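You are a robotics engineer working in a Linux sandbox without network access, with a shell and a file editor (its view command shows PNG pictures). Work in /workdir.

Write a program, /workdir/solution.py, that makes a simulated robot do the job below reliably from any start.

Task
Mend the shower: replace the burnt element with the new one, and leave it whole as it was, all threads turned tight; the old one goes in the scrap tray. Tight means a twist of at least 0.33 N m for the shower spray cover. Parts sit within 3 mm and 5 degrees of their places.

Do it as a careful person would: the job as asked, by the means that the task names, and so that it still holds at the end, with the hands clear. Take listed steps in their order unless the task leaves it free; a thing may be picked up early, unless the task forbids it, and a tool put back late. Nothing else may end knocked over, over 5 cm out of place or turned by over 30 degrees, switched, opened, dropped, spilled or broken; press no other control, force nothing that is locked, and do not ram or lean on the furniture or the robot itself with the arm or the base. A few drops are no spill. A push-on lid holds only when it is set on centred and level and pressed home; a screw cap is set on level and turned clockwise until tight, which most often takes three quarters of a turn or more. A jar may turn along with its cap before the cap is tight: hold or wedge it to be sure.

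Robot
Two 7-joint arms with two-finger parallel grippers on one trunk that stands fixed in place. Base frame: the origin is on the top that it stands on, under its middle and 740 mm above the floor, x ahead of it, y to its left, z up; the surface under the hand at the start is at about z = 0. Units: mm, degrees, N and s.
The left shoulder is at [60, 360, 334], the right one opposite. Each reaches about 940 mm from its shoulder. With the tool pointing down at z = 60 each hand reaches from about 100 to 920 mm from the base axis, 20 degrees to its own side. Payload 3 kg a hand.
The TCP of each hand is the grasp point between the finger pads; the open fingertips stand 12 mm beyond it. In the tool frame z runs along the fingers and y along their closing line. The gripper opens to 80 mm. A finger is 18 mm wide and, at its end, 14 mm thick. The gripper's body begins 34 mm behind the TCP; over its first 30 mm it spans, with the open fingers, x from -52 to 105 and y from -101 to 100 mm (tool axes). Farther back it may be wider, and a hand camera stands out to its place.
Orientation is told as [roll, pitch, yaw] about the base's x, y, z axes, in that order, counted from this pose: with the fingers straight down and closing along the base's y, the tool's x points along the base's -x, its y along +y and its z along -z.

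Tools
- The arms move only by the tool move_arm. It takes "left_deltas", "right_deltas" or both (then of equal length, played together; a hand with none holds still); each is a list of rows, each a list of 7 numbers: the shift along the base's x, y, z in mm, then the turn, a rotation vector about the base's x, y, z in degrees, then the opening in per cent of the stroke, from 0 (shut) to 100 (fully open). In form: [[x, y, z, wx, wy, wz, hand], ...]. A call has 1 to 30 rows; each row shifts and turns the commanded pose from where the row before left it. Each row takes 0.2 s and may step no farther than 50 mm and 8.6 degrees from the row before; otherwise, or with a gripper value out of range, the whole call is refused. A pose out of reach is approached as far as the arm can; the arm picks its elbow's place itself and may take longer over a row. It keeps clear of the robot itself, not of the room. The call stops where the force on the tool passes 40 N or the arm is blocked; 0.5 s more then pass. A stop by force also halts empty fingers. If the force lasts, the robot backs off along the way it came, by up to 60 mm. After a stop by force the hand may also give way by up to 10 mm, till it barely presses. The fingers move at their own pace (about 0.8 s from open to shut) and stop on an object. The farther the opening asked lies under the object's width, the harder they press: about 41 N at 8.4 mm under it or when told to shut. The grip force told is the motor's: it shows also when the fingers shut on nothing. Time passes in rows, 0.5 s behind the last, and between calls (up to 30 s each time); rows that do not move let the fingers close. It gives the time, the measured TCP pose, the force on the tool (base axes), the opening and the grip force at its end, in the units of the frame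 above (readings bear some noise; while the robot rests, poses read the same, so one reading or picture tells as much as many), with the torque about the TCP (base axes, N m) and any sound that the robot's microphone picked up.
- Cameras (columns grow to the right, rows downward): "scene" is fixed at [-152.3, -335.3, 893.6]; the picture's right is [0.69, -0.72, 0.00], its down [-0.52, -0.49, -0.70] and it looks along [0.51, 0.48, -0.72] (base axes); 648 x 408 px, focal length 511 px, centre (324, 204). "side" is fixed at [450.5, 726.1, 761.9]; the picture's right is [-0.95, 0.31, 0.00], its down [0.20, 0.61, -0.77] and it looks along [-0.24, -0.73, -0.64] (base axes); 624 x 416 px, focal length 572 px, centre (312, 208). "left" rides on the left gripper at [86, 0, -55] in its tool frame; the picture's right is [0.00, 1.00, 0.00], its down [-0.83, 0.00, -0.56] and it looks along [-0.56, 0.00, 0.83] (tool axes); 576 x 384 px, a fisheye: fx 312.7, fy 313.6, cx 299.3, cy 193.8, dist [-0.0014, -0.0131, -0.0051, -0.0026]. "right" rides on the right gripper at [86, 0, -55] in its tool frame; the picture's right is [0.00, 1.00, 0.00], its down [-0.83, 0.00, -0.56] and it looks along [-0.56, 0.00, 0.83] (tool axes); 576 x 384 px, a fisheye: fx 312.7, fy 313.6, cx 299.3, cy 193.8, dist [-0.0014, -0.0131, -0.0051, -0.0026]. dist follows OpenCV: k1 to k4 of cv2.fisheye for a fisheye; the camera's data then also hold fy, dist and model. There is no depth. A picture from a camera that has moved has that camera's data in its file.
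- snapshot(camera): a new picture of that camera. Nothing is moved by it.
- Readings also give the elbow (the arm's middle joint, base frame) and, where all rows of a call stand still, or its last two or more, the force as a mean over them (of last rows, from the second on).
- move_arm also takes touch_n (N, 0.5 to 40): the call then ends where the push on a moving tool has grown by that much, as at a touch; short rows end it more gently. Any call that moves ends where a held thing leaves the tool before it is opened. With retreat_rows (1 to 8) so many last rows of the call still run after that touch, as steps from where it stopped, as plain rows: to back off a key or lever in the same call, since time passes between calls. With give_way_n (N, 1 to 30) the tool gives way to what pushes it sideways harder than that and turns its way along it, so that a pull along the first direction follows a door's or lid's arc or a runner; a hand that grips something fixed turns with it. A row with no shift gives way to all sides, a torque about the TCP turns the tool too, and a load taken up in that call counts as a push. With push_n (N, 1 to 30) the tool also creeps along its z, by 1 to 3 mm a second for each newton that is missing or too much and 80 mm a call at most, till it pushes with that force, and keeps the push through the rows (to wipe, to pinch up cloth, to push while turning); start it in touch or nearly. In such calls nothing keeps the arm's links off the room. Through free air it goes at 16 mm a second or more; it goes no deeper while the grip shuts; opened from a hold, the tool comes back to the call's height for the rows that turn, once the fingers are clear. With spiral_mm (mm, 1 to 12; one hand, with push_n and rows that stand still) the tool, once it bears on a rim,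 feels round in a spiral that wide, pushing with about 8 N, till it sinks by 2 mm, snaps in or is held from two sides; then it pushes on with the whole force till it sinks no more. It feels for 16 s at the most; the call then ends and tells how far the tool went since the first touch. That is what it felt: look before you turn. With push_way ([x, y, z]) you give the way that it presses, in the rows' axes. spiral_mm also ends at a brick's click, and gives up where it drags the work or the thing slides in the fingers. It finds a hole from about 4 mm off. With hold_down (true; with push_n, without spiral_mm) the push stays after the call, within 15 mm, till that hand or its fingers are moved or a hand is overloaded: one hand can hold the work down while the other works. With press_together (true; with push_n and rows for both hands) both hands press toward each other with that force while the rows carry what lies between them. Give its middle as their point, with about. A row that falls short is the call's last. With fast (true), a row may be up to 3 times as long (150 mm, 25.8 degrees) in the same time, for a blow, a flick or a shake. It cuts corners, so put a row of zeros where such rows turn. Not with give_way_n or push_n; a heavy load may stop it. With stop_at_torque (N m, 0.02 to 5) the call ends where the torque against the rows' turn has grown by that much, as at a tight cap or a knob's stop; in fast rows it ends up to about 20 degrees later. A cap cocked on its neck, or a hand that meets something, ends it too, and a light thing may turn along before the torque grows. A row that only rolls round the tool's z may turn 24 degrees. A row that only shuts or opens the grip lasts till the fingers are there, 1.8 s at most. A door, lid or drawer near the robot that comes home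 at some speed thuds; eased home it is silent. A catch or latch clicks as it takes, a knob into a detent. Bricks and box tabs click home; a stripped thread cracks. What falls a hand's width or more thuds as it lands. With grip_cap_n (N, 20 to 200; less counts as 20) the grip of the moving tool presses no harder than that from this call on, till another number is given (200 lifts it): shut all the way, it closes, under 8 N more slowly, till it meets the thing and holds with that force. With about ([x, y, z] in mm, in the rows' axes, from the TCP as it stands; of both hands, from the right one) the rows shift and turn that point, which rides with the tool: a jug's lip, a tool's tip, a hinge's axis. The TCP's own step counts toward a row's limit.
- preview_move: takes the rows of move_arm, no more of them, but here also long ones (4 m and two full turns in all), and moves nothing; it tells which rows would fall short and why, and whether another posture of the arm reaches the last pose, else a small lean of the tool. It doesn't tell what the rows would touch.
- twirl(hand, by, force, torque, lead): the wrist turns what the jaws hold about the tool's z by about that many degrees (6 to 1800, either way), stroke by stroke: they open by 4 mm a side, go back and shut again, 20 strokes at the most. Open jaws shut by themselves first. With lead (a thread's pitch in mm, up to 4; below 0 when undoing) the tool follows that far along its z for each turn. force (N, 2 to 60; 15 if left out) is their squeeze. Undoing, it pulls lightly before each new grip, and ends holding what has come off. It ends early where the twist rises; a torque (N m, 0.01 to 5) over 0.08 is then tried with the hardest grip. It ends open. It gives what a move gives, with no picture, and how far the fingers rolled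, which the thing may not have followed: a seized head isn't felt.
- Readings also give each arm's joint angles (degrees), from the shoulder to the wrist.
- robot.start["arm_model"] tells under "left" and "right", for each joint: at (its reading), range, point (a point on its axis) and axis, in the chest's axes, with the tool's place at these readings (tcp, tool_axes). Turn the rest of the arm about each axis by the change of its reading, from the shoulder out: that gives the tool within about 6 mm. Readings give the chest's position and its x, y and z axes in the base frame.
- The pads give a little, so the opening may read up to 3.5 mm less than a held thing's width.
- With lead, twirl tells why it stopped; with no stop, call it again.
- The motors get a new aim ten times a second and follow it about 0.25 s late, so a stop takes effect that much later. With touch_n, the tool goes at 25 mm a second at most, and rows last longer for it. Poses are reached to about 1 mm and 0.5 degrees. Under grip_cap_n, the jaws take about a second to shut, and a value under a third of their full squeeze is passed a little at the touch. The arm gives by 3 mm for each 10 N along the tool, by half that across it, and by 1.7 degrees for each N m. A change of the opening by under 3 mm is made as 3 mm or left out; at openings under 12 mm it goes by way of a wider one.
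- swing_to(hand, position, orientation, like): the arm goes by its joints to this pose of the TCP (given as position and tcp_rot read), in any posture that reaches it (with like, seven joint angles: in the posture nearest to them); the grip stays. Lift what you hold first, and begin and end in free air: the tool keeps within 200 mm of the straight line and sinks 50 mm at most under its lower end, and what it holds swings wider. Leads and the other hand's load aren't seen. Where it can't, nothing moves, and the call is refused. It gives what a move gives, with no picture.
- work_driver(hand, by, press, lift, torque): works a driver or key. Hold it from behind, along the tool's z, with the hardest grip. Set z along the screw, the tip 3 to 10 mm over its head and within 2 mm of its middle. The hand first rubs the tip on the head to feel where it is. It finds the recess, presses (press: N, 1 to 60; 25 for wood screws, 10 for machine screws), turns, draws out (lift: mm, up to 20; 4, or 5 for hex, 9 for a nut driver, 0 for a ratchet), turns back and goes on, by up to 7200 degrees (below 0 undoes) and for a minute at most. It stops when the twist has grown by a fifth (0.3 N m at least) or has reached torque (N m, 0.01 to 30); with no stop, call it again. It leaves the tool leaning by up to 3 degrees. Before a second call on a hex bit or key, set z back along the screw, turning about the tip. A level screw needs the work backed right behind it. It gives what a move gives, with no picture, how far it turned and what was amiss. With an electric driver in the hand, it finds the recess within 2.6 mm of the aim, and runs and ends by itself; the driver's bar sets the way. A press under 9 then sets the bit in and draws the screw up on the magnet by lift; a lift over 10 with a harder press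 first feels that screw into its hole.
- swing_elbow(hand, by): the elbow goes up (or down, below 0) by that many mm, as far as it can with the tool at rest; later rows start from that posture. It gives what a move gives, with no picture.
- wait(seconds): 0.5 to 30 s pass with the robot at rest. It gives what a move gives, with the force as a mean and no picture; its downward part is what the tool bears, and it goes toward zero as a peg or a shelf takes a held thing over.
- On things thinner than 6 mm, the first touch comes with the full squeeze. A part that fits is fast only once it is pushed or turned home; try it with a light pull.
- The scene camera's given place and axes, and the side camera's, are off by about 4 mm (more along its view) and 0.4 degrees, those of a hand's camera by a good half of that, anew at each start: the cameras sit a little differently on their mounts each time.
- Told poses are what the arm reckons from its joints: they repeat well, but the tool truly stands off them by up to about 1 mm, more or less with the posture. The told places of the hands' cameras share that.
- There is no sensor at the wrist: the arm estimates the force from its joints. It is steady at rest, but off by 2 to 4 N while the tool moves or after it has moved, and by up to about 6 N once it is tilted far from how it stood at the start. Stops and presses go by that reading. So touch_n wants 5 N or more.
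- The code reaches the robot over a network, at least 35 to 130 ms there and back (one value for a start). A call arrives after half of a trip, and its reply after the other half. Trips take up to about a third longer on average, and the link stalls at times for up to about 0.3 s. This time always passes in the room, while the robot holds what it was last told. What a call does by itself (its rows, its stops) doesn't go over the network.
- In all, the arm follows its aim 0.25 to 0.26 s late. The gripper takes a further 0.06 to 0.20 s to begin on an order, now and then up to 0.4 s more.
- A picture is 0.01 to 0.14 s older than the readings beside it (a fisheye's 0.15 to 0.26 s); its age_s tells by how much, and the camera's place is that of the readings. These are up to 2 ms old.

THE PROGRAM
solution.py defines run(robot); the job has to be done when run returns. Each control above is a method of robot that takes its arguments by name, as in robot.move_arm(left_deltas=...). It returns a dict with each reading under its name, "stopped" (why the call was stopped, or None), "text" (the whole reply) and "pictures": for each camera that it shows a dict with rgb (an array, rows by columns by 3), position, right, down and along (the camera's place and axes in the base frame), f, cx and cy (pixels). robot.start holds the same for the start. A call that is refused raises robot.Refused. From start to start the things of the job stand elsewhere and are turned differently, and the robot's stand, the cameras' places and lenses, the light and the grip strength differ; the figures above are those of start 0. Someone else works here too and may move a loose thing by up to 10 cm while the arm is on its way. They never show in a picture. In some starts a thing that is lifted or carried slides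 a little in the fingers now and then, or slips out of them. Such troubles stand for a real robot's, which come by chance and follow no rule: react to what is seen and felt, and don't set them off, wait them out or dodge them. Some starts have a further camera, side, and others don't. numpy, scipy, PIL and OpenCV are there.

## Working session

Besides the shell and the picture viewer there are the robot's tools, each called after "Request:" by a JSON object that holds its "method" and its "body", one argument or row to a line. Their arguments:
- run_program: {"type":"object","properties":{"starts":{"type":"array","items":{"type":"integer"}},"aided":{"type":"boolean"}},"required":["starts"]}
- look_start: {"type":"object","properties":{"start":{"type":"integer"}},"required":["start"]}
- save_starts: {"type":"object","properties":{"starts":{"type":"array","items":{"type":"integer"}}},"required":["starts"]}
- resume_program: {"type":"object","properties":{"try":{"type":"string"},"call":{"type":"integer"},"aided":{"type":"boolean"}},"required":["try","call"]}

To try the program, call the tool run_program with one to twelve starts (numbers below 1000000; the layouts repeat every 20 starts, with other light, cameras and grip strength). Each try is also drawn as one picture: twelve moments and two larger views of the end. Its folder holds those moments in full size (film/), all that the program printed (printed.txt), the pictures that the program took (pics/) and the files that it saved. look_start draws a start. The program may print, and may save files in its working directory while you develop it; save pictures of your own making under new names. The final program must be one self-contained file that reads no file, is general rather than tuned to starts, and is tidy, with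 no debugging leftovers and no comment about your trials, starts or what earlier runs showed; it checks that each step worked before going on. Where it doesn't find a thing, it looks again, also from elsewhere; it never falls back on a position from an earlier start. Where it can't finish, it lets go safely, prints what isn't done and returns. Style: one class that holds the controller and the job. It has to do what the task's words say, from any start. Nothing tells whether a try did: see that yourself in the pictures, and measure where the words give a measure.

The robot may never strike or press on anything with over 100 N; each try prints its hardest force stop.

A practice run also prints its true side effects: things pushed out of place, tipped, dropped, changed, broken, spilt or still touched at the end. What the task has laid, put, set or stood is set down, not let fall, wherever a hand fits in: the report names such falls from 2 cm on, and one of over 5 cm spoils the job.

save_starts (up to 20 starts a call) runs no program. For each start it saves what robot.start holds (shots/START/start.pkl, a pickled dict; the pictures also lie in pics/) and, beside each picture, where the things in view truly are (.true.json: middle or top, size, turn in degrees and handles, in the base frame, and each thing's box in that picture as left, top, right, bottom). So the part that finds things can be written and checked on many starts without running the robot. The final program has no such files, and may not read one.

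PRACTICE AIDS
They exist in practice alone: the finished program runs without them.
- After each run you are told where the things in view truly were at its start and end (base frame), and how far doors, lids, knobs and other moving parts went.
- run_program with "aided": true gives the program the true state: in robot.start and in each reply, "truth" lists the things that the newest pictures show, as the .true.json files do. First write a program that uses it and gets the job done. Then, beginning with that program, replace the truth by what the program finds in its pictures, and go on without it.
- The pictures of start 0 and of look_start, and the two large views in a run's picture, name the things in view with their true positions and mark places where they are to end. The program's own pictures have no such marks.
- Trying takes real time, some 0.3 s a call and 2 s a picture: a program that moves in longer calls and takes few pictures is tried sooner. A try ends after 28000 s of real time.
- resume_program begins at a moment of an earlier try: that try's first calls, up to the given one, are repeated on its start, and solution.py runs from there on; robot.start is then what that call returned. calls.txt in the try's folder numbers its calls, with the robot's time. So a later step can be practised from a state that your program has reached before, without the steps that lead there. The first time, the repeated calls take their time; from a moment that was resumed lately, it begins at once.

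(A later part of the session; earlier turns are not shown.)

```bash
cd /workdir; ls runs | tail -30; ls runs/059_start16; grep -n "102\|seal" runs/059_start16/log.txt | head -40
```

```text
052_start154
053_start154
054_start154
055_start154
056_start154
057_start154
058_start113
058_start127
058_start132
058_start154
058_start174
058_start180
058_start181
058_start183
058_start185
058_start186
058_start187
058_start194
059_start0
059_start11
059_start12
059_start15
059_start16
059_start18
059_start2
059_start3
059_start4
059_start5
059_start8
059_start9
calls.txt
film
film.png
log.txt
pics
printed.txt
solution.py
states.pkl
31:        #12 move_ l n14  t20 [273.6,102.3,294.0] [-17.9,-1.0,-99.8] F[1.2,2.1,2.5] w0.0 g21.7 J[42,-27,2,150,12,72,-61] 
244:        #102 move_ r n2  t152 [500.0,-479.9,59.0] [-0.1,0.0,29.6] F[0.27,1.49,-0.22] w79.9 g0.1 J[-8,18,-6,145,6,17,-49] 
374:           T red seal [341,-212,4] y40 t180; strainer [541,-300,6] y-142 t0; new element [306,-141,12] y10 t90; blue heating chamber [359,-199,32] y54 t121; spray cover [501,-480,34] y105 t0; burnt element [275,0,110] y-90 t0; scrap tray [260,185,15] y-90 t0
385:             T red seal [341,-212,4] y40 t180; strainer [541,-300,6] y-142 t0; new element [306,-141,12] y10 t90; blue heating chamber [359,-199,32] y54 t121; spray cover [501,-480,34] y105 t0; scrap tray [260,185,15] y-90 t0
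393:             T red seal [341,-212,4] y40 t180; strainer [541,-300,6] y-142 t0; new element [306,-141,12] y10 t90; blue heating chamber [359,-199,32] y54 t121; spray cover [501,-480,34] y105 t0; scrap tray [260,185,15] y-90 t0
403:           T red seal [341,-212,4] y40 t180; strainer [541,-300,6] y-142 t0; new element [306,-141,12] y10 t90; blue heating chamber [359,-199,32] y54 t121; spray cover [501,-480,34] y105 t0; scrap tray [260,185,15] y-90 t0
410:        #172 move_ r n1  t243 [340.1,-174.8,138.5] [0.1,2.0,131.1] F[2.13,1.13,0.64] w76.3 g0.0 J[12,-13,25,168,9,25,-102] 
412:           T red seal [341,-212,4] y40 t180; strainer [541,-300,6] y-142 t0; new element [306,-141,12] y10 t90; blue heating chamber [359,-199,32] y54 t121; spray cover [501,-480,34] y105 t0; burnt element [275,0,110] y-90 t0; scrap tray [260,185,15] y-90 t0
425:             T red seal [341,-212,4] y40 t180; new element [306,-141,12] y10 t90; blue heating chamber [359,-199,32] y54 t121; spray cover [501,-480,34] y105 t0; scrap tray [260,185,15] y-90 t0
434:             T red seal [341,-212,4] y40 t180; new element [306,-141,12] y10 t90; blue heating chamber [359,-199,32] y54 t121; spray cover [501,-480,34] y105 t0; burnt element [275,0,110] y-90 t0; scrap tray [260,185,15] y-90 t0
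518:           T red seal [341,-212,4] y40 t180; strainer [541,-300,6] y-142 t0; new element [306,-141,12] y10 t90; blue heating chamber [463,-197,25] y138 t99; spray cover [501,-480,34] y105 t0
529:             T red seal [341,-212,4] y40 t180; strainer [541,-300,6] y-142 t0; new element [306,-141,12] y10 t90; blue heating chamber [463,-197,25] y138 t99; spray cover [501,-480,34] y105 t0
538:             T red seal [341,-212,4] y40 t180; strainer [541,-300,6] y-142 t0; new element [306,-141,12] y10 t90; blue heating chamber [463,-197,25] y138 t99; spray cover [501,-480,34] y105 t0; burnt element [275,0,110] y-90 t0
608:    #259 move_ r n1  t357 [562.7,-368.2,91.9] [0.2,57.0,19.9] F[0.8,2.4,-1.0] w79.9 g0.1 J[1,47,5,88,-15,102,-9] {'hardest press of base,trunk or arm so far': '47 N'}
618:           T red seal [341,-212,4] y40 t180; strainer [541,-300,6] y-142 t0; new element [306,-141,12] y10 t90; blue heating chamber [549,-377,28] y-175 t0; spray cover [501,-480,34] y105 t0
632:        views_of(right, [540.9 -380.0 27.0], 170, slant=30, yaws=(102.62))
636:          #271 move_ r n3  t372 [539.0,-372.8,132.1] [0.2,-8.2,102.5] F[1.9,1.0,0.5] w79.9 g0.1 J[-21,10,17,140,9,33,-113] {'hardest press of base,trunk or arm so far': '47 N'}
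637:          #272 move_ r n1  t372 [539.1,-372.7,132.1] [0.2,-8.2,102.3] F[1.9,1.03,0.51] w79.9 g0.1 J[-20,10,17,140,9,33,-113] {'hardest press of base,trunk or arm so far': '47 N'}
639:             T red seal [341,-212,4] y40 t180; strainer [541,-300,6] y-142 t0; new element [306,-141,12] y10 t90; blue heating chamber [549,-377,28] y-175 t0; spray cover [501,-480,34] y105 t0; burnt element [275,0,110] y-90 t0
651:          arc(right, ([541.6 -345.8 138.0], R(102;-2,-0)), 0) -> (([539.1 -372.7 132.1], R(102;8,2)), ([540.5 -359.3 135.0], R(102;3,1)), ([541.6 -345.8 138.0], R(102;-2,-0)))
652:          arc(right, ([541.6 -345.8 138.0], R(102;-2,-0)), 0) -> (([539.1 -372.7 132.1], R(102;8,2)), ([540.5 -359.3 135.0], R(102;3,1)), ([541.6 -345.8 138.0], R(102;-2,-0)))
653:          #275 move_ r n2  t377 [540.6,-345.7,138.0] [-0.3,2.1,102.6] F[1.2,0.8,0.2] w79.9 g0.1 J[-13,9,15,142,-8,30,-94] {'hardest press of base,trunk or arm so far': '47 N'}
654:          #276 move_ r n1  t377 [540.5,-346.0,137.9] [-0.2,2.1,102.6] F[1.25,0.93,-0.02] w79.9 g0.1 J[-13,9,15,142,-8,30,-94] {'hardest press of base,trunk or arm so far': '47 N'}
656:             T red seal [341,-212,4] y40 t180; strainer [541,-300,6] y-142 t0; new element [306,-141,12] y10 t90; blue heating chamber [549,-377,28] y-175 t0; spray cover [501,-480,34] y105 t0
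671:          views_of(right, [548.6 -377.7 27.0], 170, slant=30, yaws=(102.92))
675:            #285 move_ r n3  t388 [546.7,-369.8,131.1] [-0.2,-7.9,102.9] F[0.6,1.8,0.6] w79.9 g0.1 J[-22,11,19,139,7,33,-112] {'hardest press of base,trunk or arm so far': '47 N'}
676:            #286 move_ r n1  t389 [546.8,-369.8,131.0] [-0.2,-7.9,102.7] F[0.55,1.8,0.54] w79.9 g0.1 J[-22,11,19,139,7,33,-112] {'hardest press of base,trunk or arm so far': '47 N'}
678:               T red seal [341,-212,4] y40 t180; strainer [541,-300,6] y-142 t0; new element [306,-141,12] y10 t90; blue heating chamber [549,-377,28] y-175 t0; spray cover [501,-480,34] y105 t0; burnt element [275,0,110] y-90 t0
711:         T red seal [341,-212,4] y40 t180; strainer [541,-300,6] y-142 t0; new element [306,-141,12] y10 t90; blue heating chamber [549,-377,28] y-175 t0; spray cover [501,-480,34] y105 t0
811:  fit_seal()
812:    seal_sits()
849:    seal_sits -> False
850:    pick_seal()
851:      locate_part(seal)
860:             T red seal [341,-212,4] y40 t180; new element [306,-141,12] y10 t90; spray cover [501,-480,34] y105 t0; scrap tray [260,185,15] y-90 t0
879:         T red seal [341,-212,4] y40 t180; new element [306,-141,12] y10 t90; spray cover [501,-480,34] y105 t0; scrap tray [260,185,15] y-90 t0
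888:       held red shower seal [341.0, -212.0, 84.0] t180
890:       held red shower seal [274.0, 0.0, 165.0] t180
892:       held red shower seal [274.0, -1.0, 150.0] t180
894:       held red shower seal [275.0, -1.0, 150.0] t180
```

```bash
cd /workdir; sed -n 1,75p src/a_geometry.py; cat tools/devlog.py; cat tools/inject.py
```

```text
"""Mends the electric shower with two arms.

One hand, the fitter, takes off the cover, the strainer and the chamber with its seal, lays the
burnt element in the scrap tray and builds the shower up again. The other hand, the helper, picks
up the new element, passes it over head first and shows the fitter where its pins are. After a
setback, such as a part that slips or has been moved, the step starts afresh from empty hands.
Lengths are in mm, angles in degrees, forces in N.
"""
import functools
import itertools

import cv2
import numpy as np
from scipy import ndimage
from scipy.optimize import least_squares, minimize
from scipy.spatial.transform import Rotation

UP = np.array([0.0, 0.0, 1.0])
DOWN = np.diag([-1.0, 1.0, -1.0])
SIDE = {"left": 1, "right": -1}
OTHER = {"left": "right", "right": "left"}
CAMERA = np.array([86.0, 0.0, -55.0])
CAMERA_SLANT = 34
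FINGERTIP = 12
STRIDE = 35
ROLL_MIDDLE, ROLL_SPAN = -45, 142
WORK_AREA = (300, 0), (340, 680)

# The parts. top: height in the whole shower; below: height of the shower once the part is off;
# depth: how far under its top it is gripped; grip and push: forces to hold it and to snap it home;
# width: where it is gripped; thread: how far it is screwed down; look: the material that shows it;
# rings: its outline as (height, radius); hole: the radius of its opening.
ELEMENT = dict(top=133, below=97, height=47, depth=8, width=22)
PARTS = {
    "cover": dict(top=154, below=143, height=67, depth=8, width=57, grip=40, thread=6.3, look="pale",
                  rings=((0, 50.5), (22, 50), (38, 42), (67, 28))),
    "strainer": dict(top=143, below=140, height=11, depth=-3.5, width=49, grip=20, look="pale",
                     rings=((10, 23.5), (11, 23.5))),
    "seal": dict(top=117, height=8, depth=-7.5, width=4.7, grip=20, hole=22, look="rubber",
                 rings=((0, 27.5), (8, 27.5))),
    "chamber": dict(top=140, below=133, height=55, depth=8, width=43.5, grip=20, push=36, look="blue",
                    rings=((31, 22), (55, 22))),
    "burnt element": dict(ELEMENT, grip=25, look="dark"),
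    "new element": dict(ELEMENT, grip=40, push=34, look="pale"),
}
BARE_CHAMBER = dict(look="blue", rings=((0, 22), (21, 27), (24, 27), (55, 22)))
ELEMENTS = "burnt element", "new element"
RIM_TOP, SOCKET_TOP, BOARD_TOP, TRAY_FLOOR, LOOSE_TOP = 97, 92, 14, 4, 80
HOLE_RINGS = np.array([6.5, 13.5, 20.5])
ELEMENT_RADIUS, ELEMENT_BODY, PIN_LENGTH, PIN_SPACING = 11.5, 41, 6, 12
ELEMENT_ENDS = (-15.25, 10.5), (17.75, 5.5)  # middle and length of its ceramic head and base
CHAMBER_PIECES = (-12, 22, 31), (5, 27, 3), (17, 22, 21)  # middle, radius and length of neck, flange and skirt
PINS_OUT = (ELEMENT_BODY + PIN_LENGTH) / 2
SHALLOWEST = FINGERTIP + 3.5
PITCH, TIGHT = 2, 0.55
TIPPING = -33  # the tool's pitch for a grip that is to give a part a quarter turn


# Geometry

def turn(vector):
    """The matrix of a rotation vector."""
    return Rotation.from_rotvec(np.asarray(vector, float), degrees=True).as_matrix()


def heading(angle):
    return np.array([np.cos(np.radians(angle)), np.sin(np.radians(angle)), 0.0])


def bearing(vector):
    return np.degrees(np.arctan2(vector[1], vector[0]))


def wrap(angle, period=360):
    return (angle + period / 2) % period - period / 2


# ---- development logging (never in the final file) ----
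import inspect as _inspect, traceback as _tb, time as _time
_LOG = []
def _fmt(x, d=0):
    if isinstance(x, dict): return '<view>' if 'light' in x else '{' + ','.join(f'{k}:{_fmt(v)}' for k, v in x.items()) + '}'
    if isinstance(x, np.ndarray):
        if x.shape == (3, 3):
            y, l = yaw_and_lean(x); return f'R({y:.0f};{l[0]:.0f},{l[1]:.0f})'
        return '[' + ' '.join(f'{v:.1f}' if abs(v) > 2 else f'{v:.2f}' for v in x.ravel()) + ']' if x.size <= 8 else f'<{x.shape}>'
    if isinstance(x, (list, tuple)): return '(' + ', '.join(_fmt(v) for v in x) + ')' if len(x) <= 5 else f'<{len(x)}>'
    if isinstance(x, (float, np.floating)): return f'{x:.2f}'
    return str(x)
_depth = [0]
def _log(s): _LOG.append('  ' * _depth[0] + s)
def _wrap(name, f):
    def g(*a, **k):
        _log(f'{name}({", ".join([_fmt(v) for v in a if not isinstance(v, ShowerRepair)] + [n + "=" + _fmt(v) for n, v in k.items()])})')
        _depth[0] += 1; n = len(_LOG)
        try: r = f(*a, **k)
        except Exception as e:
            _log(f'!! {type(e).__name__}: {e}'); raise
        finally: _depth[0] -= 1
        if r is not None:
            if len(_LOG) == n: _LOG[-1] += ' -> ' + _fmt(r)
            else: _log(f'{name} -> ' + _fmt(r))
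        return r
    return g
_QUIET = set('pose yaw force width last_joint unhidden wrist easy_yaw strain things things_round carried clearance waypoints rows route in_reach play move shift back_off look check_loads grip_height note_shower note_place note_tray note_load free_places rate_grip element_grips relax let_go travel settle excess shower_top roll_room lying_at stand_by go_to_first raise_elbow'.split())
for _n, _f in list(vars(ShowerRepair).items()):
    if _inspect.isfunction(_f) and not _n.startswith('_') and _n not in _QUIET and not _inspect.isgeneratorfunction(_f): setattr(ShowerRepair, _n, _wrap(_n, _f))
for _n in [n for n in globals() if n.startswith('find_')] + ['spray_holes', 'fit_mount', 'loose_things']:
    globals()[_n] = _wrap(_n, globals()[_n])
_fo = fit_outline
def fit_outline(*a, **k):
    r = _fo(*a, **k); _log('outline ' + _fmt(r)); return r
_eg = ShowerRepair.element_grips
def _eg2(self, *a):
    r = _eg(self, *a); _log('element_grips ' + _fmt(a) + f' n{len(r)} ' + (_fmt(r[0]) if r else '')); return r
ShowerRepair.element_grips = _eg2
class _Proxy:
    def __init__(s, robot): s.r = robot; s.start = robot.start; s.Refused = robot.Refused; s.n = 0; s.job = None; s.states = {}
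    def __getattr__(s, name):
        def call(**k):
            s.n += 1
            r = getattr(s.r, name)(**k)
            h = k.get('hand') or k.get('camera') or ('left' if 'left_deltas' in k else 'right')
            if name == 'preview_move':
                if 'every row' not in r['text']: _log(f'#{s.n} preview {r["text"][:200]!r}')
                return r
            rows = k.get(h + '_deltas', [])
            o = ' '.join(f'{a}={v}' for a, v in k.items() if not a.endswith('deltas') and a not in ('hand', 'camera'))
            ex = {a: v for a, v in r.items() if not a.startswith(('left_', 'right_', 'chest')) and 'joints allow' not in a and a not in ('t', 'text', 'pictures', 'truth', 'stops so far') and v}
            if name == 'snapshot':
                r0, r = r, dict(s.job.reading, pictures=r['pictures'], truth=r.get('truth')); _log(f'#{s.n} snap {h}')
            elif h in SIDE:
                _log(f'#{s.n} {name[:5]} {h[0]} n{len(rows)} {o} t{r["t"]:.0f} {r[h + "_position"]} {r[h + "_tcp_rot"]} F{r.get(h + "_mean force", r[h + "_wrist_force"])} w{r[h + "_gripper_width"]} g{r[h + "_grasp_force"]} J{[round(j) for j in r[h + "_joint angles"]]} {ex or ""}'.replace(', ', ','))
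                for t in (r.get('truth') or []):
                    if s.job.load[h] and s.job.load[h]['name'].split()[-1] in t['name'] and 'centre' in t: _log(f'   held {t["name"]} {t["centre"]} t{t["tilt"]}')
            if name == 'snapshot':
                s.states[s.n] = dict(hand=h, mount=s.job.mount[h].tolist(), tint=[float(t) for t in s.job.tint.get(h, [])], width=r[h + '_gripper_width'],
                                     poses={a: (r[a + '_position'], r[a + '_tcp_rot']) for a in SIDE}, origin=[float(v) for v in r['pictures'][h]['position']],
                                     solids={a: {b: (c.tolist() if isinstance(c, np.ndarray) else c) for b, c in v.items()} for a, v in s.job.solids.items()},
                                     stack=[f.function for f in _inspect.stack()[1:14] if f.function not in ('g', 'call')], truth=r.get('truth'))
                if r.get('truth'):
                    _log('   T ' + '; '.join(f'{t["name"].replace("shower ", "")} {t["centre"]} y{t["yaw"]:.0f} t{t["tilt"]}'.replace('.0', '').replace(', ', ',') for t in r['truth'] if 'centre' in t and 'leaflet' not in t['name']))
            return r
        return call
def run(robot):
    import pickle
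    p = _Proxy(robot); job = p.job = ShowerRepair(p)
    try: job.mend()
    except Exception:
        _LOG.append(_tb.format_exc()); print('FAILED', _tb.format_exc().splitlines()[-1], 'call', p.n)
    finally:
        print('t', job.reading['t'], 'calls', p.n)
        open('log.txt', 'w').write('\n'.join(_LOG) + '\n'); pickle.dump(p.states, open('states.pkl', 'wb'))

_call = _Proxy.__getattr__
def _inj(s, name):
    f = _call(s, name)
    if name != 'move_arm': return f
    def g(**k):
        job = s.job; h = job.fitter
        rows = k.get(f'{h}_deltas')
        if rows and job.load[h] and job.load[h]['name'] == 'chamber' and not s.plan['done'] and len(rows) >= 5 and np.linalg.norm(np.sum(rows, 0)[:2]) > 60 and s.plan['phase'] == s.plan['when']:
            i = min(s.plan['row'], len(rows) - 3); s.plan['done'] = True
            rows = rows[:i + 3]
            for r in rows[i:]: r[6] = 54 / 0.8
            k[f'{h}_deltas'] = rows; job.opening[h] = 54
            r = f(**k); r['stopped'] = 'injected'; s.r.wait(seconds=1.5)
            print('dropped in', s.plan, 'at', r[h + '_position'], 'call', s.n)
            return r
        return f(**k)
    return g
_Proxy.__getattr__ = _inj
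def run(robot):
    import pickle
    p = _Proxy(robot); job = p.job = ShowerRepair(p)
    rng = np.random.default_rng(int(abs(sum(robot.start['left_position']) + sum(robot.start['right_position'])) * 10))
    p.plan = dict(done=False, phase='off', when=str(rng.choice(['off', 'off', 'back'])), row=int(rng.integers(1, 7)))
    def seen():
        t = [t for c in ('scene',) for t in robot.snapshot(camera=c).get('truth') or [] if 'seal' in t['name'] or 'chamber' in t['name']]
        return [(x['name'][:4], x['centre'], x['tilt']) for x in t]
    try:
        for what, step in [('prepare', job.prepare), ('cover', lambda: job.take_off('cover')), ('strainer', lambda: job.take_off('strainer')),
                           ('off', lambda: job.take_off('chamber')), ('back', lambda: job.put_back('chamber')), ('seal', job.fit_seal), ('clear', job.withdraw)]:
            p.plan['phase'] = what
            if not job.attempt(step, 5): print('NOT DONE', what); break
        print(seen())
    except Exception:
        _LOG.append(_tb.format_exc()); print('FAILED', _tb.format_exc().splitlines()[-1], 'call', p.n)
    finally:
        print('t', job.reading['t'], 'calls', p.n)
        open('log.txt', 'w').write('\n'.join(_LOG) + '\n'); pickle.dump(p.states, open('states.pkl', 'wb'))
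```

```bash
cd /workdir; sed -n '811,849p;893,1010p' runs/059_start16/log.txt | grep -v "arc(\|^ *T " | sed "s/'hardest press of base,trunk or arm so far': '47 N'//; s/ J\[.*\] {/ {/" | cut -c1-190
```

```text
  fit_seal()
    seal_sits()
      over_shower(169.50, 59.19)
        #341 move_ r n10  t461 [274.2,-0.8,169.7] [0.0,-0.1,59.1] F[0.8,1.3,0.7] w49.0 g0.0 {}
      touch_down(right, 129.50)
        approach(right, [274.4 -0.48 132.5], step=3)
          #342 move_ r n13 touch_n=9 t464 [274.8,-0.3,132.8] [0.1,0.0,59.3] F[0.8,1.1,0.7] w49.0 g0.1 {}
        approach -> True
        press(right, 123.50, 4.50)
          #343 move_ r n3  t465 [274.8,-0.2,133.0] [0.0,-0.1,59.3] F[0.79,1.12,0.62] w49.0 g0.0 {}
          #344 move_ r n3  t466 [274.6,-0.3,131.4] [0.0,-0.1,59.3] F[0.72,1.19,0.69] w49.0 g0.1 {}
          #345 move_ r n3  t468 [274.6,-0.2,130.3] [0.0,-0.1,59.3] F[0.59,1.4,0.57] w49.0 g0.1 {}
          #346 move_ r n3  t469 [274.6,-0.3,128.7] [0.0,-0.1,59.3] F[0.12,1.52,0.61] w49.0 g0.1 {}
          #347 move_ r n3  t470 [274.6,-0.4,127.0] [0.0,-0.1,59.3] F[-0.04,1.81,0.38] w49.0 g0.1 {}
          #348 move_ r n3  t471 [274.6,-0.3,125.5] [0.0,-0.1,59.3] F[-0.46,1.92,0.42] w49.0 g0.1 {}
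          #349 move_ r n3  t472 [274.7,-0.2,124.6] [0.0,-0.1,59.3] F[-0.17,1.61,0.22] w49.0 g0.1 {}
          #350 move_ r n3  t473 [274.7,-0.3,122.4] [0.0,-0.1,59.3] F[0.15,2.09,0.15] w49.0 g0.1 {}
        press -> (-0.47, False)
      over_shower(169.50, 149.19)
        #351 move_ r n2  t474 [274.5,-0.8,171.5] [0.1,-0.2,59.3] F[0.6,1.2,1.0] w49.0 g0.1 {}
        #352 move_ r n12  t477 [274.6,-0.1,180.4] [0.2,0.1,149.4] F[1.3,1.5,0.6] w49.0 g0.2 {}
        #353 move_ r n1  t478 [274.1,-0.7,169.2] [0.2,0.1,149.2] F[1.5,1.3,0.6] w49.0 g0.0 {}
      touch_down(right, 129.50)
        approach(right, [274.4 -0.48 132.5], step=3)
          #354 move_ r n13 touch_n=9 t481 [274.6,-0.3,133.2] [0.2,0.1,149.2] F[1.4,1.3,1.0] w49.0 g0.2 {}
        approach -> True
        press(right, 123.50, 4.50)
          #355 move_ r n3  t482 [274.6,-0.2,133.4] [0.1,0.1,149.2] F[1.4,1.31,1.05] w49.0 g0.1 {}
          #356 move_ r n3  t484 [274.6,-0.4,131.6] [0.2,0.1,149.2] F[1.48,0.97,1.09] w49.0 g0.0 {}
          #357 move_ r n3  t485 [274.5,-0.2,130.5] [0.2,0.1,149.2] F[0.93,0.68,1.29] w49.0 g0.0 {}
          #358 move_ r n3  t486 [274.3,-0.2,128.9] [0.2,0.1,149.2] F[0.8,1.31,1.37] w49.0 g0.1 {}
          #359 move_ r n3  t487 [274.6,-0.1,127.3] [0.1,0.1,149.2] F[0.96,1.49,1.49] w49.0 g0.0 {}
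          #360 move_ r n3  t488 [274.7,-0.3,125.5] [0.2,0.1,149.2] F[1.24,1.53,1.55] w49.0 g0.0 {}
          #361 move_ r n3  t489 [274.7,-0.3,124.5] [0.1,0.1,149.2] F[1.4,1.45,1.41] w49.0 g0.0 {}
          #362 move_ r n3  t491 [274.6,-0.1,122.8] [0.2,0.1,149.2] F[1.49,1.65,1.01] w49.0 g0.0 {}
        press -> (-0.04, False)
    seal_sits -> False
    #380 move_ r n1  t510 [299.1,4.2,161.5] [0.2,-0.1,103.9] F[1.1,0.8,1.1] w4.8 g18.1 {}
       held red shower seal [275.0, -1.0, 150.0] t180
    #381 move_ r n1  t510 [299.0,4.2,161.5] [0.2,-0.1,104.0] F[1.0,0.8,1.2] w4.8 g18.4 {}
       held red shower seal [275.0, -1.0, 150.0] t180
    #382 move_ r n1  t511 [298.1,4.8,161.4] [0.2,-0.1,104.0] F[1.2,0.9,1.2] w4.8 g18.4 {}
       held red shower seal [274.0, -1.0, 150.0] t180
    touch_down(right, 152.50)
      approach(right, [298.4 4.7 155.5], step=3)
        #383 move_ r n2 touch_n=9 t512 [298.2,5.0,155.5] [0.2,-0.1,103.9] F[0.9,1.0,0.8] w4.8 g18.6 {}
           held red shower seal [275.0, -1.0, 144.0] t180
      approach -> True
      press(right, 146.50, 4.50)
        #384 move_ r n3  t513 [298.2,5.0,155.6] [0.2,-0.1,104.0] F[0.9,1.03,0.8] w4.8 g18.3 {}
           held red shower seal [274.0, -1.0, 144.0] t180
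        #385 move_ r n3  t514 [298.1,4.9,153.9] [0.2,-0.1,104.0] F[0.86,1.15,0.58] w4.8 g18.7 {}
           held red shower seal [274.0, 0.0, 142.0] t180
        #386 move_ r n3  t515 [297.8,5.1,153.0] [0.2,-0.1,104.0] F[1.0,1.34,0.37] w4.8 g18.0 {}
           held red shower seal [274.0, -1.0, 141.0] t180
        #387 move_ r n3  t516 [297.9,5.4,152.5] [0.2,-0.1,104.0] F[0.52,0.56,3.77] w4.8 g18.2 {}
           held red shower seal [275.0, 0.0, 141.0] t180
        #388 move_ r n3  t518 [298.1,5.0,152.4] [0.2,-0.1,104.0] F[0.7,0.88,8.91] w4.8 g18.6 {}
           held red shower seal [275.0, 0.0, 141.0] t180
      press -> (8.11, False)
      #389 move_ r n1  t518 [297.8,4.5,152.6] [0.1,-0.1,103.9] F[2.2,2.5,1.2] w4.8 g18.5 {}
         held red shower seal [274.0, -1.0, 141.0] t180
    touch_down -> 152.40
    #390 move_ r n2  t520 [297.9,4.7,152.5] [0.1,-0.1,103.9] F[1.19,1.67,1.31] w9.7 g0.0 {}
    #391 move_ r n2  t521 [297.9,4.8,152.5] [0.1,-0.1,104.0] F[1.3,1.44,0.85] w15.5 g0.0 {}
    #392 move_ r n1  t521 [296.8,5.0,167.9] [0.2,-0.1,103.9] F[1.2,1.3,0.4] w15.7 g0.0 {}
    seal_sits()
      over_shower(169.50, 59.19)
        #393 move_ r n6  t523 [274.7,-0.6,169.5] [-0.2,-0.2,59.1] F[1.6,0.3,0.2] w48.7 g0.0 {}
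      touch_down(right, 129.50)
        approach(right, [274.4 -0.48 132.5], step=3)
          #394 move_ r n13 touch_n=9 t526 [275.1,-0.2,133.6] [-0.1,-0.1,59.4] F[1.2,-0.1,1.7] w48.7 g0.1 {}
        approach -> True
        press(right, 123.50, 4.50)
          #395 move_ r n3  t528 [275.2,-0.2,133.7] [-0.1,-0.1,59.4] F[1.26,-0.11,1.69] w48.7 g0.0 {}
          #396 move_ r n3  t529 [275.3,-0.1,132.7] [-0.1,-0.1,59.4] F[1.13,0.0,1.72] w48.7 g0.1 {}
          #397 move_ r n3  t530 [275.0,-0.3,131.1] [-0.1,-0.1,59.4] F[1.17,0.2,1.81] w48.7 g0.0 {}
          #398 move_ r n3  t531 [272.5,0.8,140.6] [-0.6,0.2,61.1] F[-10.6,-7.04,31.01] w49.6 g0.1 {'stopped': 'stopped in row 3 (right hand): the force on the tool passed its limit at 102 N 
        press -> (4.50, False)
        #399 move_ r n1  t532 [267.4,-4.3,146.1] [-1.6,1.3,63.1] F[2.47,0.49,0.38] w49.8 g0.9 {'heard': 'pop',}
      touch_down -> 140.60
      over_shower(169.50, 149.19)
        #400 move_ r n1  t533 [266.8,-4.4,178.5] [-1.5,1.2,63.1] F[0.7,1.7,0.2] w49.6 g0.1 {'heard': 'snap',}
        #401 move_ r n12  t536 [273.6,-0.2,169.8] [0.0,0.1,149.2] F[1.9,1.9,1.7] w49.6 g0.0 {}
      #402 move_ r n1  t537 [274.7,-1.0,170.1] [-0.1,0.1,149.0] F[1.7,2.1,1.3] w49.6 g0.1 {}
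      #403 move_ r n1  t537 [274.6,-0.7,169.1] [-0.1,0.1,149.0] F[1.9,2.3,1.5] w49.6 g0.0 {}
      touch_down(right, 129.50)
        approach(right, [274.4 -0.48 132.5], step=3)
          #404 move_ r n13 touch_n=9 t540 [274.8,-0.4,132.1] [-0.1,0.1,149.0] F[1.9,1.9,1.7] w49.6 g0.0 {}
        approach -> True
        press(right, 123.50, 4.50)
          #405 move_ r n3  t542 [274.7,-0.3,132.4] [-0.1,0.1,149.0] F[1.94,2.01,1.62] w49.6 g0.0 {}
          #406 move_ r n3  t543 [274.4,-0.7,131.2] [-0.1,0.1,149.0] F[1.79,1.59,1.56] w49.6 g0.0 {}
          #407 move_ r n3  t544 [274.4,-0.4,129.7] [-0.1,0.1,149.0] F[1.7,1.56,1.69] w49.6 g0.0 {}
          #408 move_ r n3  t545 [274.4,-0.3,129.6] [0.0,0.1,149.0] F[1.33,0.99,4.48] w49.7 g0.4 {}
          #409 move_ r n3  t546 [274.5,-0.3,129.6] [0.0,0.1,149.0] F[-0.19,-1.47,11.14] w49.7 g0.1 {}
        press -> (9.52, False)
        #410 move_ r n1  t547 [274.4,-0.3,129.7] [-0.1,0.0,149.0] F[1.8,1.4,2.5] w49.6 g0.1 {}
      touch_down -> 129.60
    seal_sits -> True
attempt -> True
attempt(<bound method _wrap.<locals>.g of <<run_path>.ShowerRepair object at 0x7f06cb74d6a0>>, 5)
  withdraw()
    #411 move_ l n2  t548 [430.4,590.1,393.3] [0.2,0.1,-10.0] F[1.92,0.88,1.11] w71.0 g0.0 {}
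    #412 move_ l n2  t549 [430.4,590.1,393.3] [0.2,0.1,-10.0] F[1.94,0.89,1.1] w79.9 g0.0 {}
    #413 move_ r n2  t550 [274.4,-0.3,129.6] [-0.1,0.0,149.0] F[1.79,1.55,1.55] w54.6 g0.1 {}
    #414 move_ r n2  t552 [274.4,-0.3,129.6] [-0.1,0.0,149.0] F[1.83,1.56,1.42] w71.5 g0.1 {}
    #415 move_ r n3  t553 [274.2,-0.1,158.3] [-0.1,0.0,149.0] F[0.7,1.0,0.9] w71.5 g0.1 {}
    #417 move_ r n1  t554 [274.0,-0.3,173.0] [-0.1,0.0,149.0] F[0.7,2.0,0.6] w71.5 g0.0 {}
    #418 move_ r n14  t557 [489.7,-372.1,314.5] [0.5,-0.5,56.3] F[0.6,1.0,0.2] w71.5 g0.1 {}
    #419 move_ r n7  t560 [431.3,-589.4,393.2] [0.3,0.1,10.3] F[0.8,1.4,-0.2] w71.5 g0.0 {}
attempt -> True
```

```bash
cd /workdir; cat src/c_finders.py; grep -n "def " src/b_vision.py
```

```text
# Finding the things of the job

def find_shower(views):
    """The shower's axis in plan: a pale dome with the cradle's wood all round its foot."""
    grid = plan_grid(*WORK_AREA, 4)
    dome = ring_mean(in_all(views, "pale", raised(grid, 148)), 4, 0, 26)
    foot = ring_mean(in_any(views, "wood", raised(grid, 14)), 4, 54, 62)
    score = dome * foot
    return grid[peak(score)] if score.max() > 0.25 else None


def find_cradle(views, axis):
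    """The cradle's plate and cheeks, and the shower's pipe and wires."""
    grid = plan_grid(axis, (130, 130), 2)
    table = in_any(views, "table", raised(grid, 6))
    _, _, yaw = fit_box(1 - table, table, grid, (64, 86), np.arange(-90, 90, 1.5), 8)
    pipe = np.array([axis + out * heading(yaw)[:2] for out in (75, 85, 95)])
    if in_all(views, "pale", raised(pipe, 55)).mean() < in_all(views, "pale", raised(2 * axis - pipe, 55)).mean():
        yaw += 180

    def piece(offset, turned, half, top, slope=None):
        return block(axis + turn(yaw * UP)[:2, :2] @ offset, yaw + turned, half, top, slope=slope)

    return {"plate": piece((0, 0), 0, (64, 86), BOARD_TOP), "cheeks": piece((0, 0), 0, (42, 72), 67),
            "pipe": piece((70, 0), 0, (36, 11), 68), "wires": piece((55, -4), 0, (27, 28), 34),
            "left wire": piece((102, 32), 205, (25, 2.5), 25, 0.52),
            "right wires": piece((101, -33), 160, (25, 6), 25, 0.52)}


def find_board(views, name, half, height, known=()):
    """Centre and yaw of a rectangle of one material that stands on the table, or None."""
    grid = raised(plan_grid(*WORK_AREA, 4), height)
    stuff = in_all(views, name, grid)
    for solid in known:
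        stuff[distance_to(solid, raised(grid, 1)) < 12] = 0
    size = np.hypot(*half)
    around = ring_mean(in_any(views, "table", grid), 4, size, size + 30)
    score = ring_mean(stuff, 4, 0, min(half)) * ramp(around, 0, 0.3)
    if score.max() < 0.5:
        return None
    grid = plan_grid(grid[peak(score)], (size + 44, size + 44), 2)
    stuff = in_all(views, name, raised(grid, height))
    score, centre, yaw = fit_box(stuff, 1 - stuff, grid, half, np.arange(-90, 90, 3), 7)
    return (centre, yaw) if score > 0.4 else None


def find_leaflet(views):
    """The leaflet's stand, from the straight edge that it makes with the table."""
    grid = plan_grid((400, 0), (450, 750), 6)
    table = in_any(views, "table", raised(grid, 0))
    paper = np.minimum(1 - table, in_any(views, "pale", raised(grid, 0)))
    score, centre, yaw = fit_box(paper, table, grid, (97, 210), np.arange(-60, 60, 2), 18, front_only=True)
    return block(centre, yaw, (100, 230), 270, slope=2.0) if score > 0.2 else None


def loose_things(views, name, radius, height, count=3, hole=0):
    """Places where a thing of about this radius and material may lie, the likeliest first."""
    grid = raised(plan_grid(*WORK_AREA, 3), height)
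    stuff = in_all(views, name, grid)
    ground = np.max([in_any(views, kind, grid) for kind in ("table", "wood", "red")], 0)
    around = ring_mean(ground, 3, 1.3 * radius + 12, 1.3 * radius + 30)
    score = ring_mean(stuff, 3, hole, radius) * around ** 2
    return [place for place, strength in blobs(score, grid, count, 2 * radius) if strength > 0.1]


def find_standing(view, part, near, least=0.28):
    """Where in plan a round part stands on the table close to near, or None if it shows less contrast than this."""
    rings = np.concatenate([circle(height * UP, UP, radius) for height, radius in part["rings"]])
    tries = plan_grid(near, (12, 12), 6).reshape(-1, 2)
    start = max(tries, key=lambda place: outline_contrast(view, part["look"], rings + at(place, 0), 6)[0])
    fit, contrast = fit_outline([view], part["look"], lambda place: [rings + at(place, 0)], start, (3, 3))
    return fit if contrast > least else None


def wears_seal(view, base):
    """Whether the red seal shows on the flange of a chamber that stands on this point."""
    return sample(view, "red", circle(base + 32 * UP, UP, 25)).mean() > 0.25


def slanted(yaw, slant):
    return heading(yaw) * np.cos(np.radians(slant)) + UP * np.sin(np.radians(slant))


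def find_toppled(views, near):
    """The middle of a chamber that stands or lies anyhow close to near and the way its open end points, or None."""
    scales = [(np.linalg.norm(view["origin"] - at(near, 27)) / view["focal"][0]) ** 2 / len(views) for view in views]

    def cost(fit):
        """Less the area of the silhouette that is blue, in square mm, and the more the part would hover."""
        axis = slanted(*fit[3:])
        pieces = [cylinder(fit[:3] + out * axis, axis, radius, length) for out, radius, length in CHAMBER_PIECES]
        area = sum(scale * overlap(view, "blue", pieces) for scale, view in zip(scales, views))
        return 35 * abs(np.concatenate(pieces)[:, 2].min()) - area

    ways = [(0, 90), (0, -90), *((yaw, 0) for yaw in range(0, 360, 45))]
    fits = [refine(cost, np.array([*near[:2], 27.0, *way]), (6, 6, 2, 12, 8)) for way in ways]
    fit = refine(cost, min(fits, key=cost), (2, 2, 1, 4, 4))
    return (fit[:3], slanted(*fit[3:])) if cost(fit) < -1400 else None


def find_lying(views, name, near, solids, reach=20):
    """An element that lies close to near or leans there on one of the solids, or None.

    Gives the middle of its body, the way its pins point and how plainly they show.
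    """
    grid = plan_grid(near, (reach + 32, reach + 32), 1.5)
    stuff = in_all(views[:1], name, raised(grid, near[2]))
    score, centre, yaw = fit_box(stuff, 1 - stuff, grid, (ELEMENT_BODY / 2, 10), np.arange(0, 180, 7.5), 6)
    if score < 0.35:
        return None

    def ceramic_ends(fit):
        axis = slanted(*fit[3:])
        return [cylinder(fit[:3] + out * axis, axis, ELEMENT_RADIUS, length) for out, length in ELEMENT_ENDS]

    def unlikely(fit):
        points = element_points(fit[:3], slanted(*fit[3:]))
        hovering = abs(points[:, 2].min() - near[2] + ELEMENT_RADIUS)
        sunk = max([0] + [-2 - distance_to(solid, points).min() for solid in solids])
        return 0.0015 * abs(fit[4]) + 0.03 * hovering + 0.02 * sunk

    def pins(fit):
        """How much more brass there is just beyond the base than farther out."""
        axis = slanted(*fit[3:])
        close, far = (cylinder(fit[:3] + out * axis, axis, PIN_SPACING / 2, 2) for out in (24, 32))
        return np.mean([np.sort(sample(view, "brass", close))[-8:].mean() - sample(view, "brass", far).mean()
                        for view in views])

    starts = [[*centre, near[2] + abs(slant) / 3, yaw + way, slant]
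              for way in (0, 180) for slant in (0, -20, 20, -38, 38)]
    fits = [fit_outline(views, name, ceramic_ends, start, (3, 3, 2, 8, 8), unlikely, (3, 1.5)) for start in starts]
    fit, contrast = max(fits, key=lambda found: found[1] - unlikely(found[0]) + 0.25 * ramp(pins(found[0]), 0.1, 0.4))
    return (fit[:3], slanted(*fit[3:]), pins(fit)) if contrast > 0.22 else None


def find_pins(view, centre, axes):
    """An element's pins, as find_pair gives them; glare may take the yellow out of them."""
    return find_pair(view, view["brass"], centre, axes, 10) or find_pair(view, view["warm"], centre, axes, 10)
5:def distortion(angle, view):
9:def project(view, points):
17:def rays(view, pixels):
26:def pick(image, pixels):
30:def sample(view, name, points):
34:def tints(rgb):
40:def materials(rgb, table_tint):
55:def all_rays(view, step):
61:def full_size(view, mask):
65:def past_the_hand(view, position, axes, width):
76:def without(view, solids, floor=0):
89:def in_any(views, name, points):
93:def in_all(views, name, points):
99:def filtered(image, kernel):
104:def ring_mean(image, step, inner, outer):
109:def peak(image):
113:def fit_box(inside, outside, grid, half, yaws, band, front_only=False):
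127:def blobs(image, grid, count, spacing):
142:def dark_spots(view, centre, reach, size, count):
151:def spray_holes(view, near, reach=30):
157:    def misses(fit, points):
174:def outline_contrast(view, name, points, band):
191:def fit_outline(views, name, shape, start, steps, cost=lambda fit: 0, bands=(4, 1.5)):
193:    def contrast(fit, band):
203:def overlap(view, name, bodies):
211:def corrected(view, error):
216:def fit_mount(sightings, height):
218:    def misses(fit):
231:def find_pair(view, values, centre, axes, reach):
```

```bash
cd /workdir; for s in 0 11 12 15 16 18 2 3 4 5 8 9; do echo "== $s: $(grep -c 'pick_seal()' runs/059_start$s/log.txt) $(grep 'seal_sits ->' runs/059_start$s/log.txt | tr -d ' \n')"; awk '/pick_seal\(\)/{f=1} f&&/touch_down ->/{printf "%s ", $3} END{print ""}' runs/059_start$s/log.txt; done; grep -n "clung" runs/059_start5/log.txt | head
```

```text
== 0: 0 

== 11: 0 

== 12: 0 

== 15: 0 

== 16: 1 seal_sits->Falseseal_sits->True
152.40 140.60 129.60 
== 18: 1 seal_sits->Falseseal_sits->True
152.10 129.30 129.30 
== 2: 0 

== 3: 1 seal_sits->Falseseal_sits->True
152.10 129.20 129.30 
== 4: 0 

== 5: 1 seal_sits->Falseseal_sits->True
152.10 129.10 129.30 
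== 8: 0 

== 9: 0 seal_sits->True

859:        !! RuntimeError: a part had clung to the fingers
860:      !! RuntimeError: a part had clung to the fingers
861:    !! RuntimeError: a part had clung to the fingers
909:        !! RuntimeError: a part had clung to the fingers
910:      !! RuntimeError: a part had clung to the fingers
911:    !! RuntimeError: a part had clung to the fingers
```

```bash
cd /workdir; sed -n '800,860p' runs/059_start5/log.txt | grep -v "arc(\|^ *T " | sed "s/'hardest press of base,trunk or arm so far': '47 N'//; s/ J\[[^]]*\]//" | cut -c1-230
```

```text
           held blue heating chamber [275.0, -101.0, 114.0] t0
        #344 move_ l n3  t483 [275.1,-100.3,133.1] [-0.2,0.1,-109.7] F[0.2,3.99,8.44] w43.6 g19.6 
           held blue heating chamber [275.0, -101.0, 114.0] t0
        #345 move_ l n3  t484 [275.2,-100.4,133.0] [-0.2,0.1,-109.7] F[-0.22,4.93,11.06] w43.6 g19.7 
           held blue heating chamber [275.0, -101.0, 114.0] t0
        #346 move_ l n3  t485 [275.2,-100.1,133.0] [-0.1,0.0,-109.8] F[-0.51,2.13,12.78] w43.6 g19.2 
           held blue heating chamber [275.0, -101.0, 114.0] t0
        #347 move_ l n3  t486 [275.1,-100.4,132.9] [0.0,0.0,-109.7] F[-0.06,4.7,17.86] w43.6 g19.1 
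           held blue heating chamber [275.0, -101.0, 114.0] t0
        #348 move_ l n3  t487 [275.2,-100.4,132.8] [-0.1,0.0,-109.8] F[-1.63,4.38,20.22] w43.6 g19.0 
           held blue heating chamber [275.0, -101.0, 114.0] t0
        #349 move_ l n3  t488 [274.8,-99.3,131.3] [0.6,0.1,-109.8] F[-0.64,3.01,22.29] w43.2 g17.7 {'stopped': 'stopped in row 3 (left hand): the force on the tool passed its limit at 40 N (the readings are from after the stop); t
           held blue heating chamber [275.0, -100.0, 113.0] t0
      press -> (36, True)
      #350 move_ l n1  t489 [274.8,-99.3,131.3] [0.5,0.1,-109.8] F[-0.31,2.38,0.9] w43.2 g18.0 
         held blue heating chamber [275.0, -100.0, 113.0] t0
    press_home -> True
    leave_in_shower(chamber, 0)
      #351 move_ l n2  t490 [273.2,-98.9,131.5] [0.3,0.0,-109.8] F[-5.62,6.39,2.56] w47.2 g0.0 
      #352 move_ l n2  t492 [264.5,-95.4,131.0] [1.2,0.3,-109.9] F[-17.03,12.26,4.54] w65.5 g0.1 
    sits(chamber, True)
      feel_top()
        over_shower(168.20, -109.90)
          #353 move_ l n2  t493 [275.5,-99.7,180.3] [0.0,0.0,-109.5] F[1.4,-0.1,0.2] w69.1 g0.1 {'heard': 'pop,pop'}
          #354 move_ l n2  t494 [285.6,-103.7,179.6] [-1.2,-0.3,-109.5] F[1.3,-0.3,0.3] w69.1 g0.1 
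          #355 move_ l n1  t495 [284.9,-103.9,169.7] [-1.1,-0.3,-109.6] F[2.2,0.2,1.7] w69.1 g0.1 
        #356 move_ l n1 grip_cap_n=20 t497 [285.2,-104.3,168.8] [-0.9,-0.4,-109.6] F[1.71,-0.41,0.06] w43.6 g17.3 
        #357 move_ l n1  t498 [278.5,-100.5,168.7] [-0.9,-0.4,-109.7] F[3.1,0.6,-0.4] w43.6 g17.0 
        #358 move_ l n1  t499 [274.7,-100.2,168.0] [-0.9,-0.4,-109.7] F[1.5,1.2,-1.1] w43.6 g17.0 
        #359 move_ l n1  t499 [275.9,-99.3,168.1] [-0.9,-0.4,-109.6] F[1.3,1.0,-0.8] w43.6 g17.1 
        touch_down(left, 152.20, 104.20)
          approach(left, [274.6 -99.4 155.2], step=3)
            #360 move_ l n5 touch_n=9 t501 [275.0,-99.0,154.9] [-0.9,-0.4,-109.7] F[1.7,0.0,1.3] w43.6 g17.2 
          approach -> True
          press(left, 146.20, 4.50)
            #361 move_ l n3  t502 [275.0,-99.1,155.0] [-0.9,-0.4,-109.7] F[1.65,0.01,1.28] w43.6 g16.7 
            #362 move_ l n3  t503 [275.2,-99.1,153.9] [-0.9,-0.4,-109.7] F[1.72,0.54,1.32] w43.6 g17.0 
            #363 move_ l n3  t504 [275.4,-98.9,152.3] [-0.9,-0.4,-109.7] F[1.62,0.25,1.53] w43.6 g17.4 
            #364 move_ l n3  t506 [275.2,-99.1,150.7] [-0.9,-0.4,-109.7] F[1.12,0.57,1.59] w43.6 g16.7 
            #365 move_ l n3  t507 [275.4,-99.0,149.6] [-0.9,-0.4,-109.7] F[1.23,0.13,1.38] w43.6 g17.2 
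            #366 move_ l n3  t508 [275.4,-99.3,148.2] [-0.9,-0.4,-109.7] F[1.21,0.01,1.83] w43.6 g17.3 
            #367 move_ l n3  t509 [275.2,-99.1,145.9] [-0.9,-0.4,-109.7] F[0.75,0.39,1.72] w43.6 g16.9 
          press -> (0.44, False)
          approach(left, [274.6 -99.4 107.2], step=3)
            #368 move_ l n13 touch_n=9 t511 [275.9,-99.3,133.1] [-0.8,-0.4,-109.6] F[1.2,-0.3,3.3] w43.6 g16.4 {'stopped': "stopped in row 7 (left hand): the force on the tool changed by as much as was asked; the commanded pose no
            #369 move_ l n9 touch_n=9 t512 [275.6,-99.4,133.0] [-0.4,-0.3,-109.7] F[1.1,1.1,2.2] w43.6 g17.5 {'stopped': "stopped in row 3 (left hand): the force on the tool changed by as much as was asked; the commanded pose now 
          approach -> False
          press(left, 98.20, 4.50)
            #370 move_ l n3  t513 [275.8,-99.0,133.1] [-0.8,-0.6,-109.6] F[1.75,0.7,3.56] w43.6 g17.0 
            #371 move_ l n3  t514 [275.9,-99.3,132.8] [-0.7,-0.6,-109.7] F[1.45,1.78,5.97] w43.6 g17.4 
            #372 move_ l n3  t516 [275.9,-99.2,132.7] [-0.7,-0.5,-109.7] F[1.03,1.24,7.72] w43.6 g17.3 
            #373 move_ l n3  t517 [276.0,-99.8,132.1] [-0.7,-0.5,-109.7] F[0.46,2.05,12.39] w43.6 g17.1 
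          press -> (8.83, False)
          #374 move_ l n1  t517 [275.8,-99.5,132.9] [-0.8,-0.6,-109.7] F[1.3,1.0,4.6] w43.6 g16.3 
        touch_down -> 132.10
        #375 move_ l n2  t519 [275.7,-99.3,133.0] [-0.8,-0.6,-109.6] F[-0.03,1.31,0.17] w48.2 g0.0 
        #376 move_ l n2  t520 [274.7,-99.1,133.1] [-0.8,-0.5,-109.7] F[-1.74,1.78,0.3] w79.6 g0.1 
        doubt_shower()
        !! RuntimeError: a part had clung to the fingers
      !! RuntimeError: a part had clung to the fingers
```

```bash
cd /workdir; for d in runs/058_* runs/059_*; do awk -v d=$d '/press_home\(chamber\)/{f=1; s=""} f&&/#/{ match($0,/F\[[^]]*\]/); split(substr($0,RSTART+2,RLENGTH-3),a,","); x=sprintf("%.0f",a[3]); if ($0~/stopped/) x=x"STOP"; if ($0~/snap/) x=x"s"; s=s" "x} /press_home ->/{if(f) print d, s; f=0}' $d/log.txt; done | cut -c6-120
```

```text
058_start113  3 5 9 12 15 18 19s 2
058_start127  3 5 10 13 18 20 25 25s 2
058_start132  2 4 10 13 15 18 18 22s 1
058_start154  2 4 9 12 16 18 22 23s 2
058_start174  2 4 8 15 18 23 24s 0
058_start180  -0 4 7 12 14 15s -0
058_start181  1 3 9 12 16 18 20s 1
058_start183  2 4 6 11 13 17 19 21 22STOPs 3
058_start185  4 6 11 13 15 20 22 27 27s 2
058_start186  2 6 9 10 15 17 21 24 26s 2
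058_start187  0 2 5 9 12 17 20 23 24s -1
058_start194  3 5 8 13 16 20 21s 2
059_start0  2 8 11 13 18 20 21s 3
059_start11  0 3 6 11 13 18 19s 2
059_start12  1 3 9 11 16 18 22 25s 1
059_start15  -0 4 9 11 16 18 22s 1
059_start16  4 8 12 14 20 21s 2
059_start18  0 5 8 13 15s 0
059_start3  1 3 7 9 13 9 11 15 18 23 23 24 25s 0
059_start4  -1 5 7 14 17 19 24 27s 0
059_start5  2 4 8 11 13 18 20 22STOPs 1
059_start9  1 3 9 13 17 19 21s 0
```

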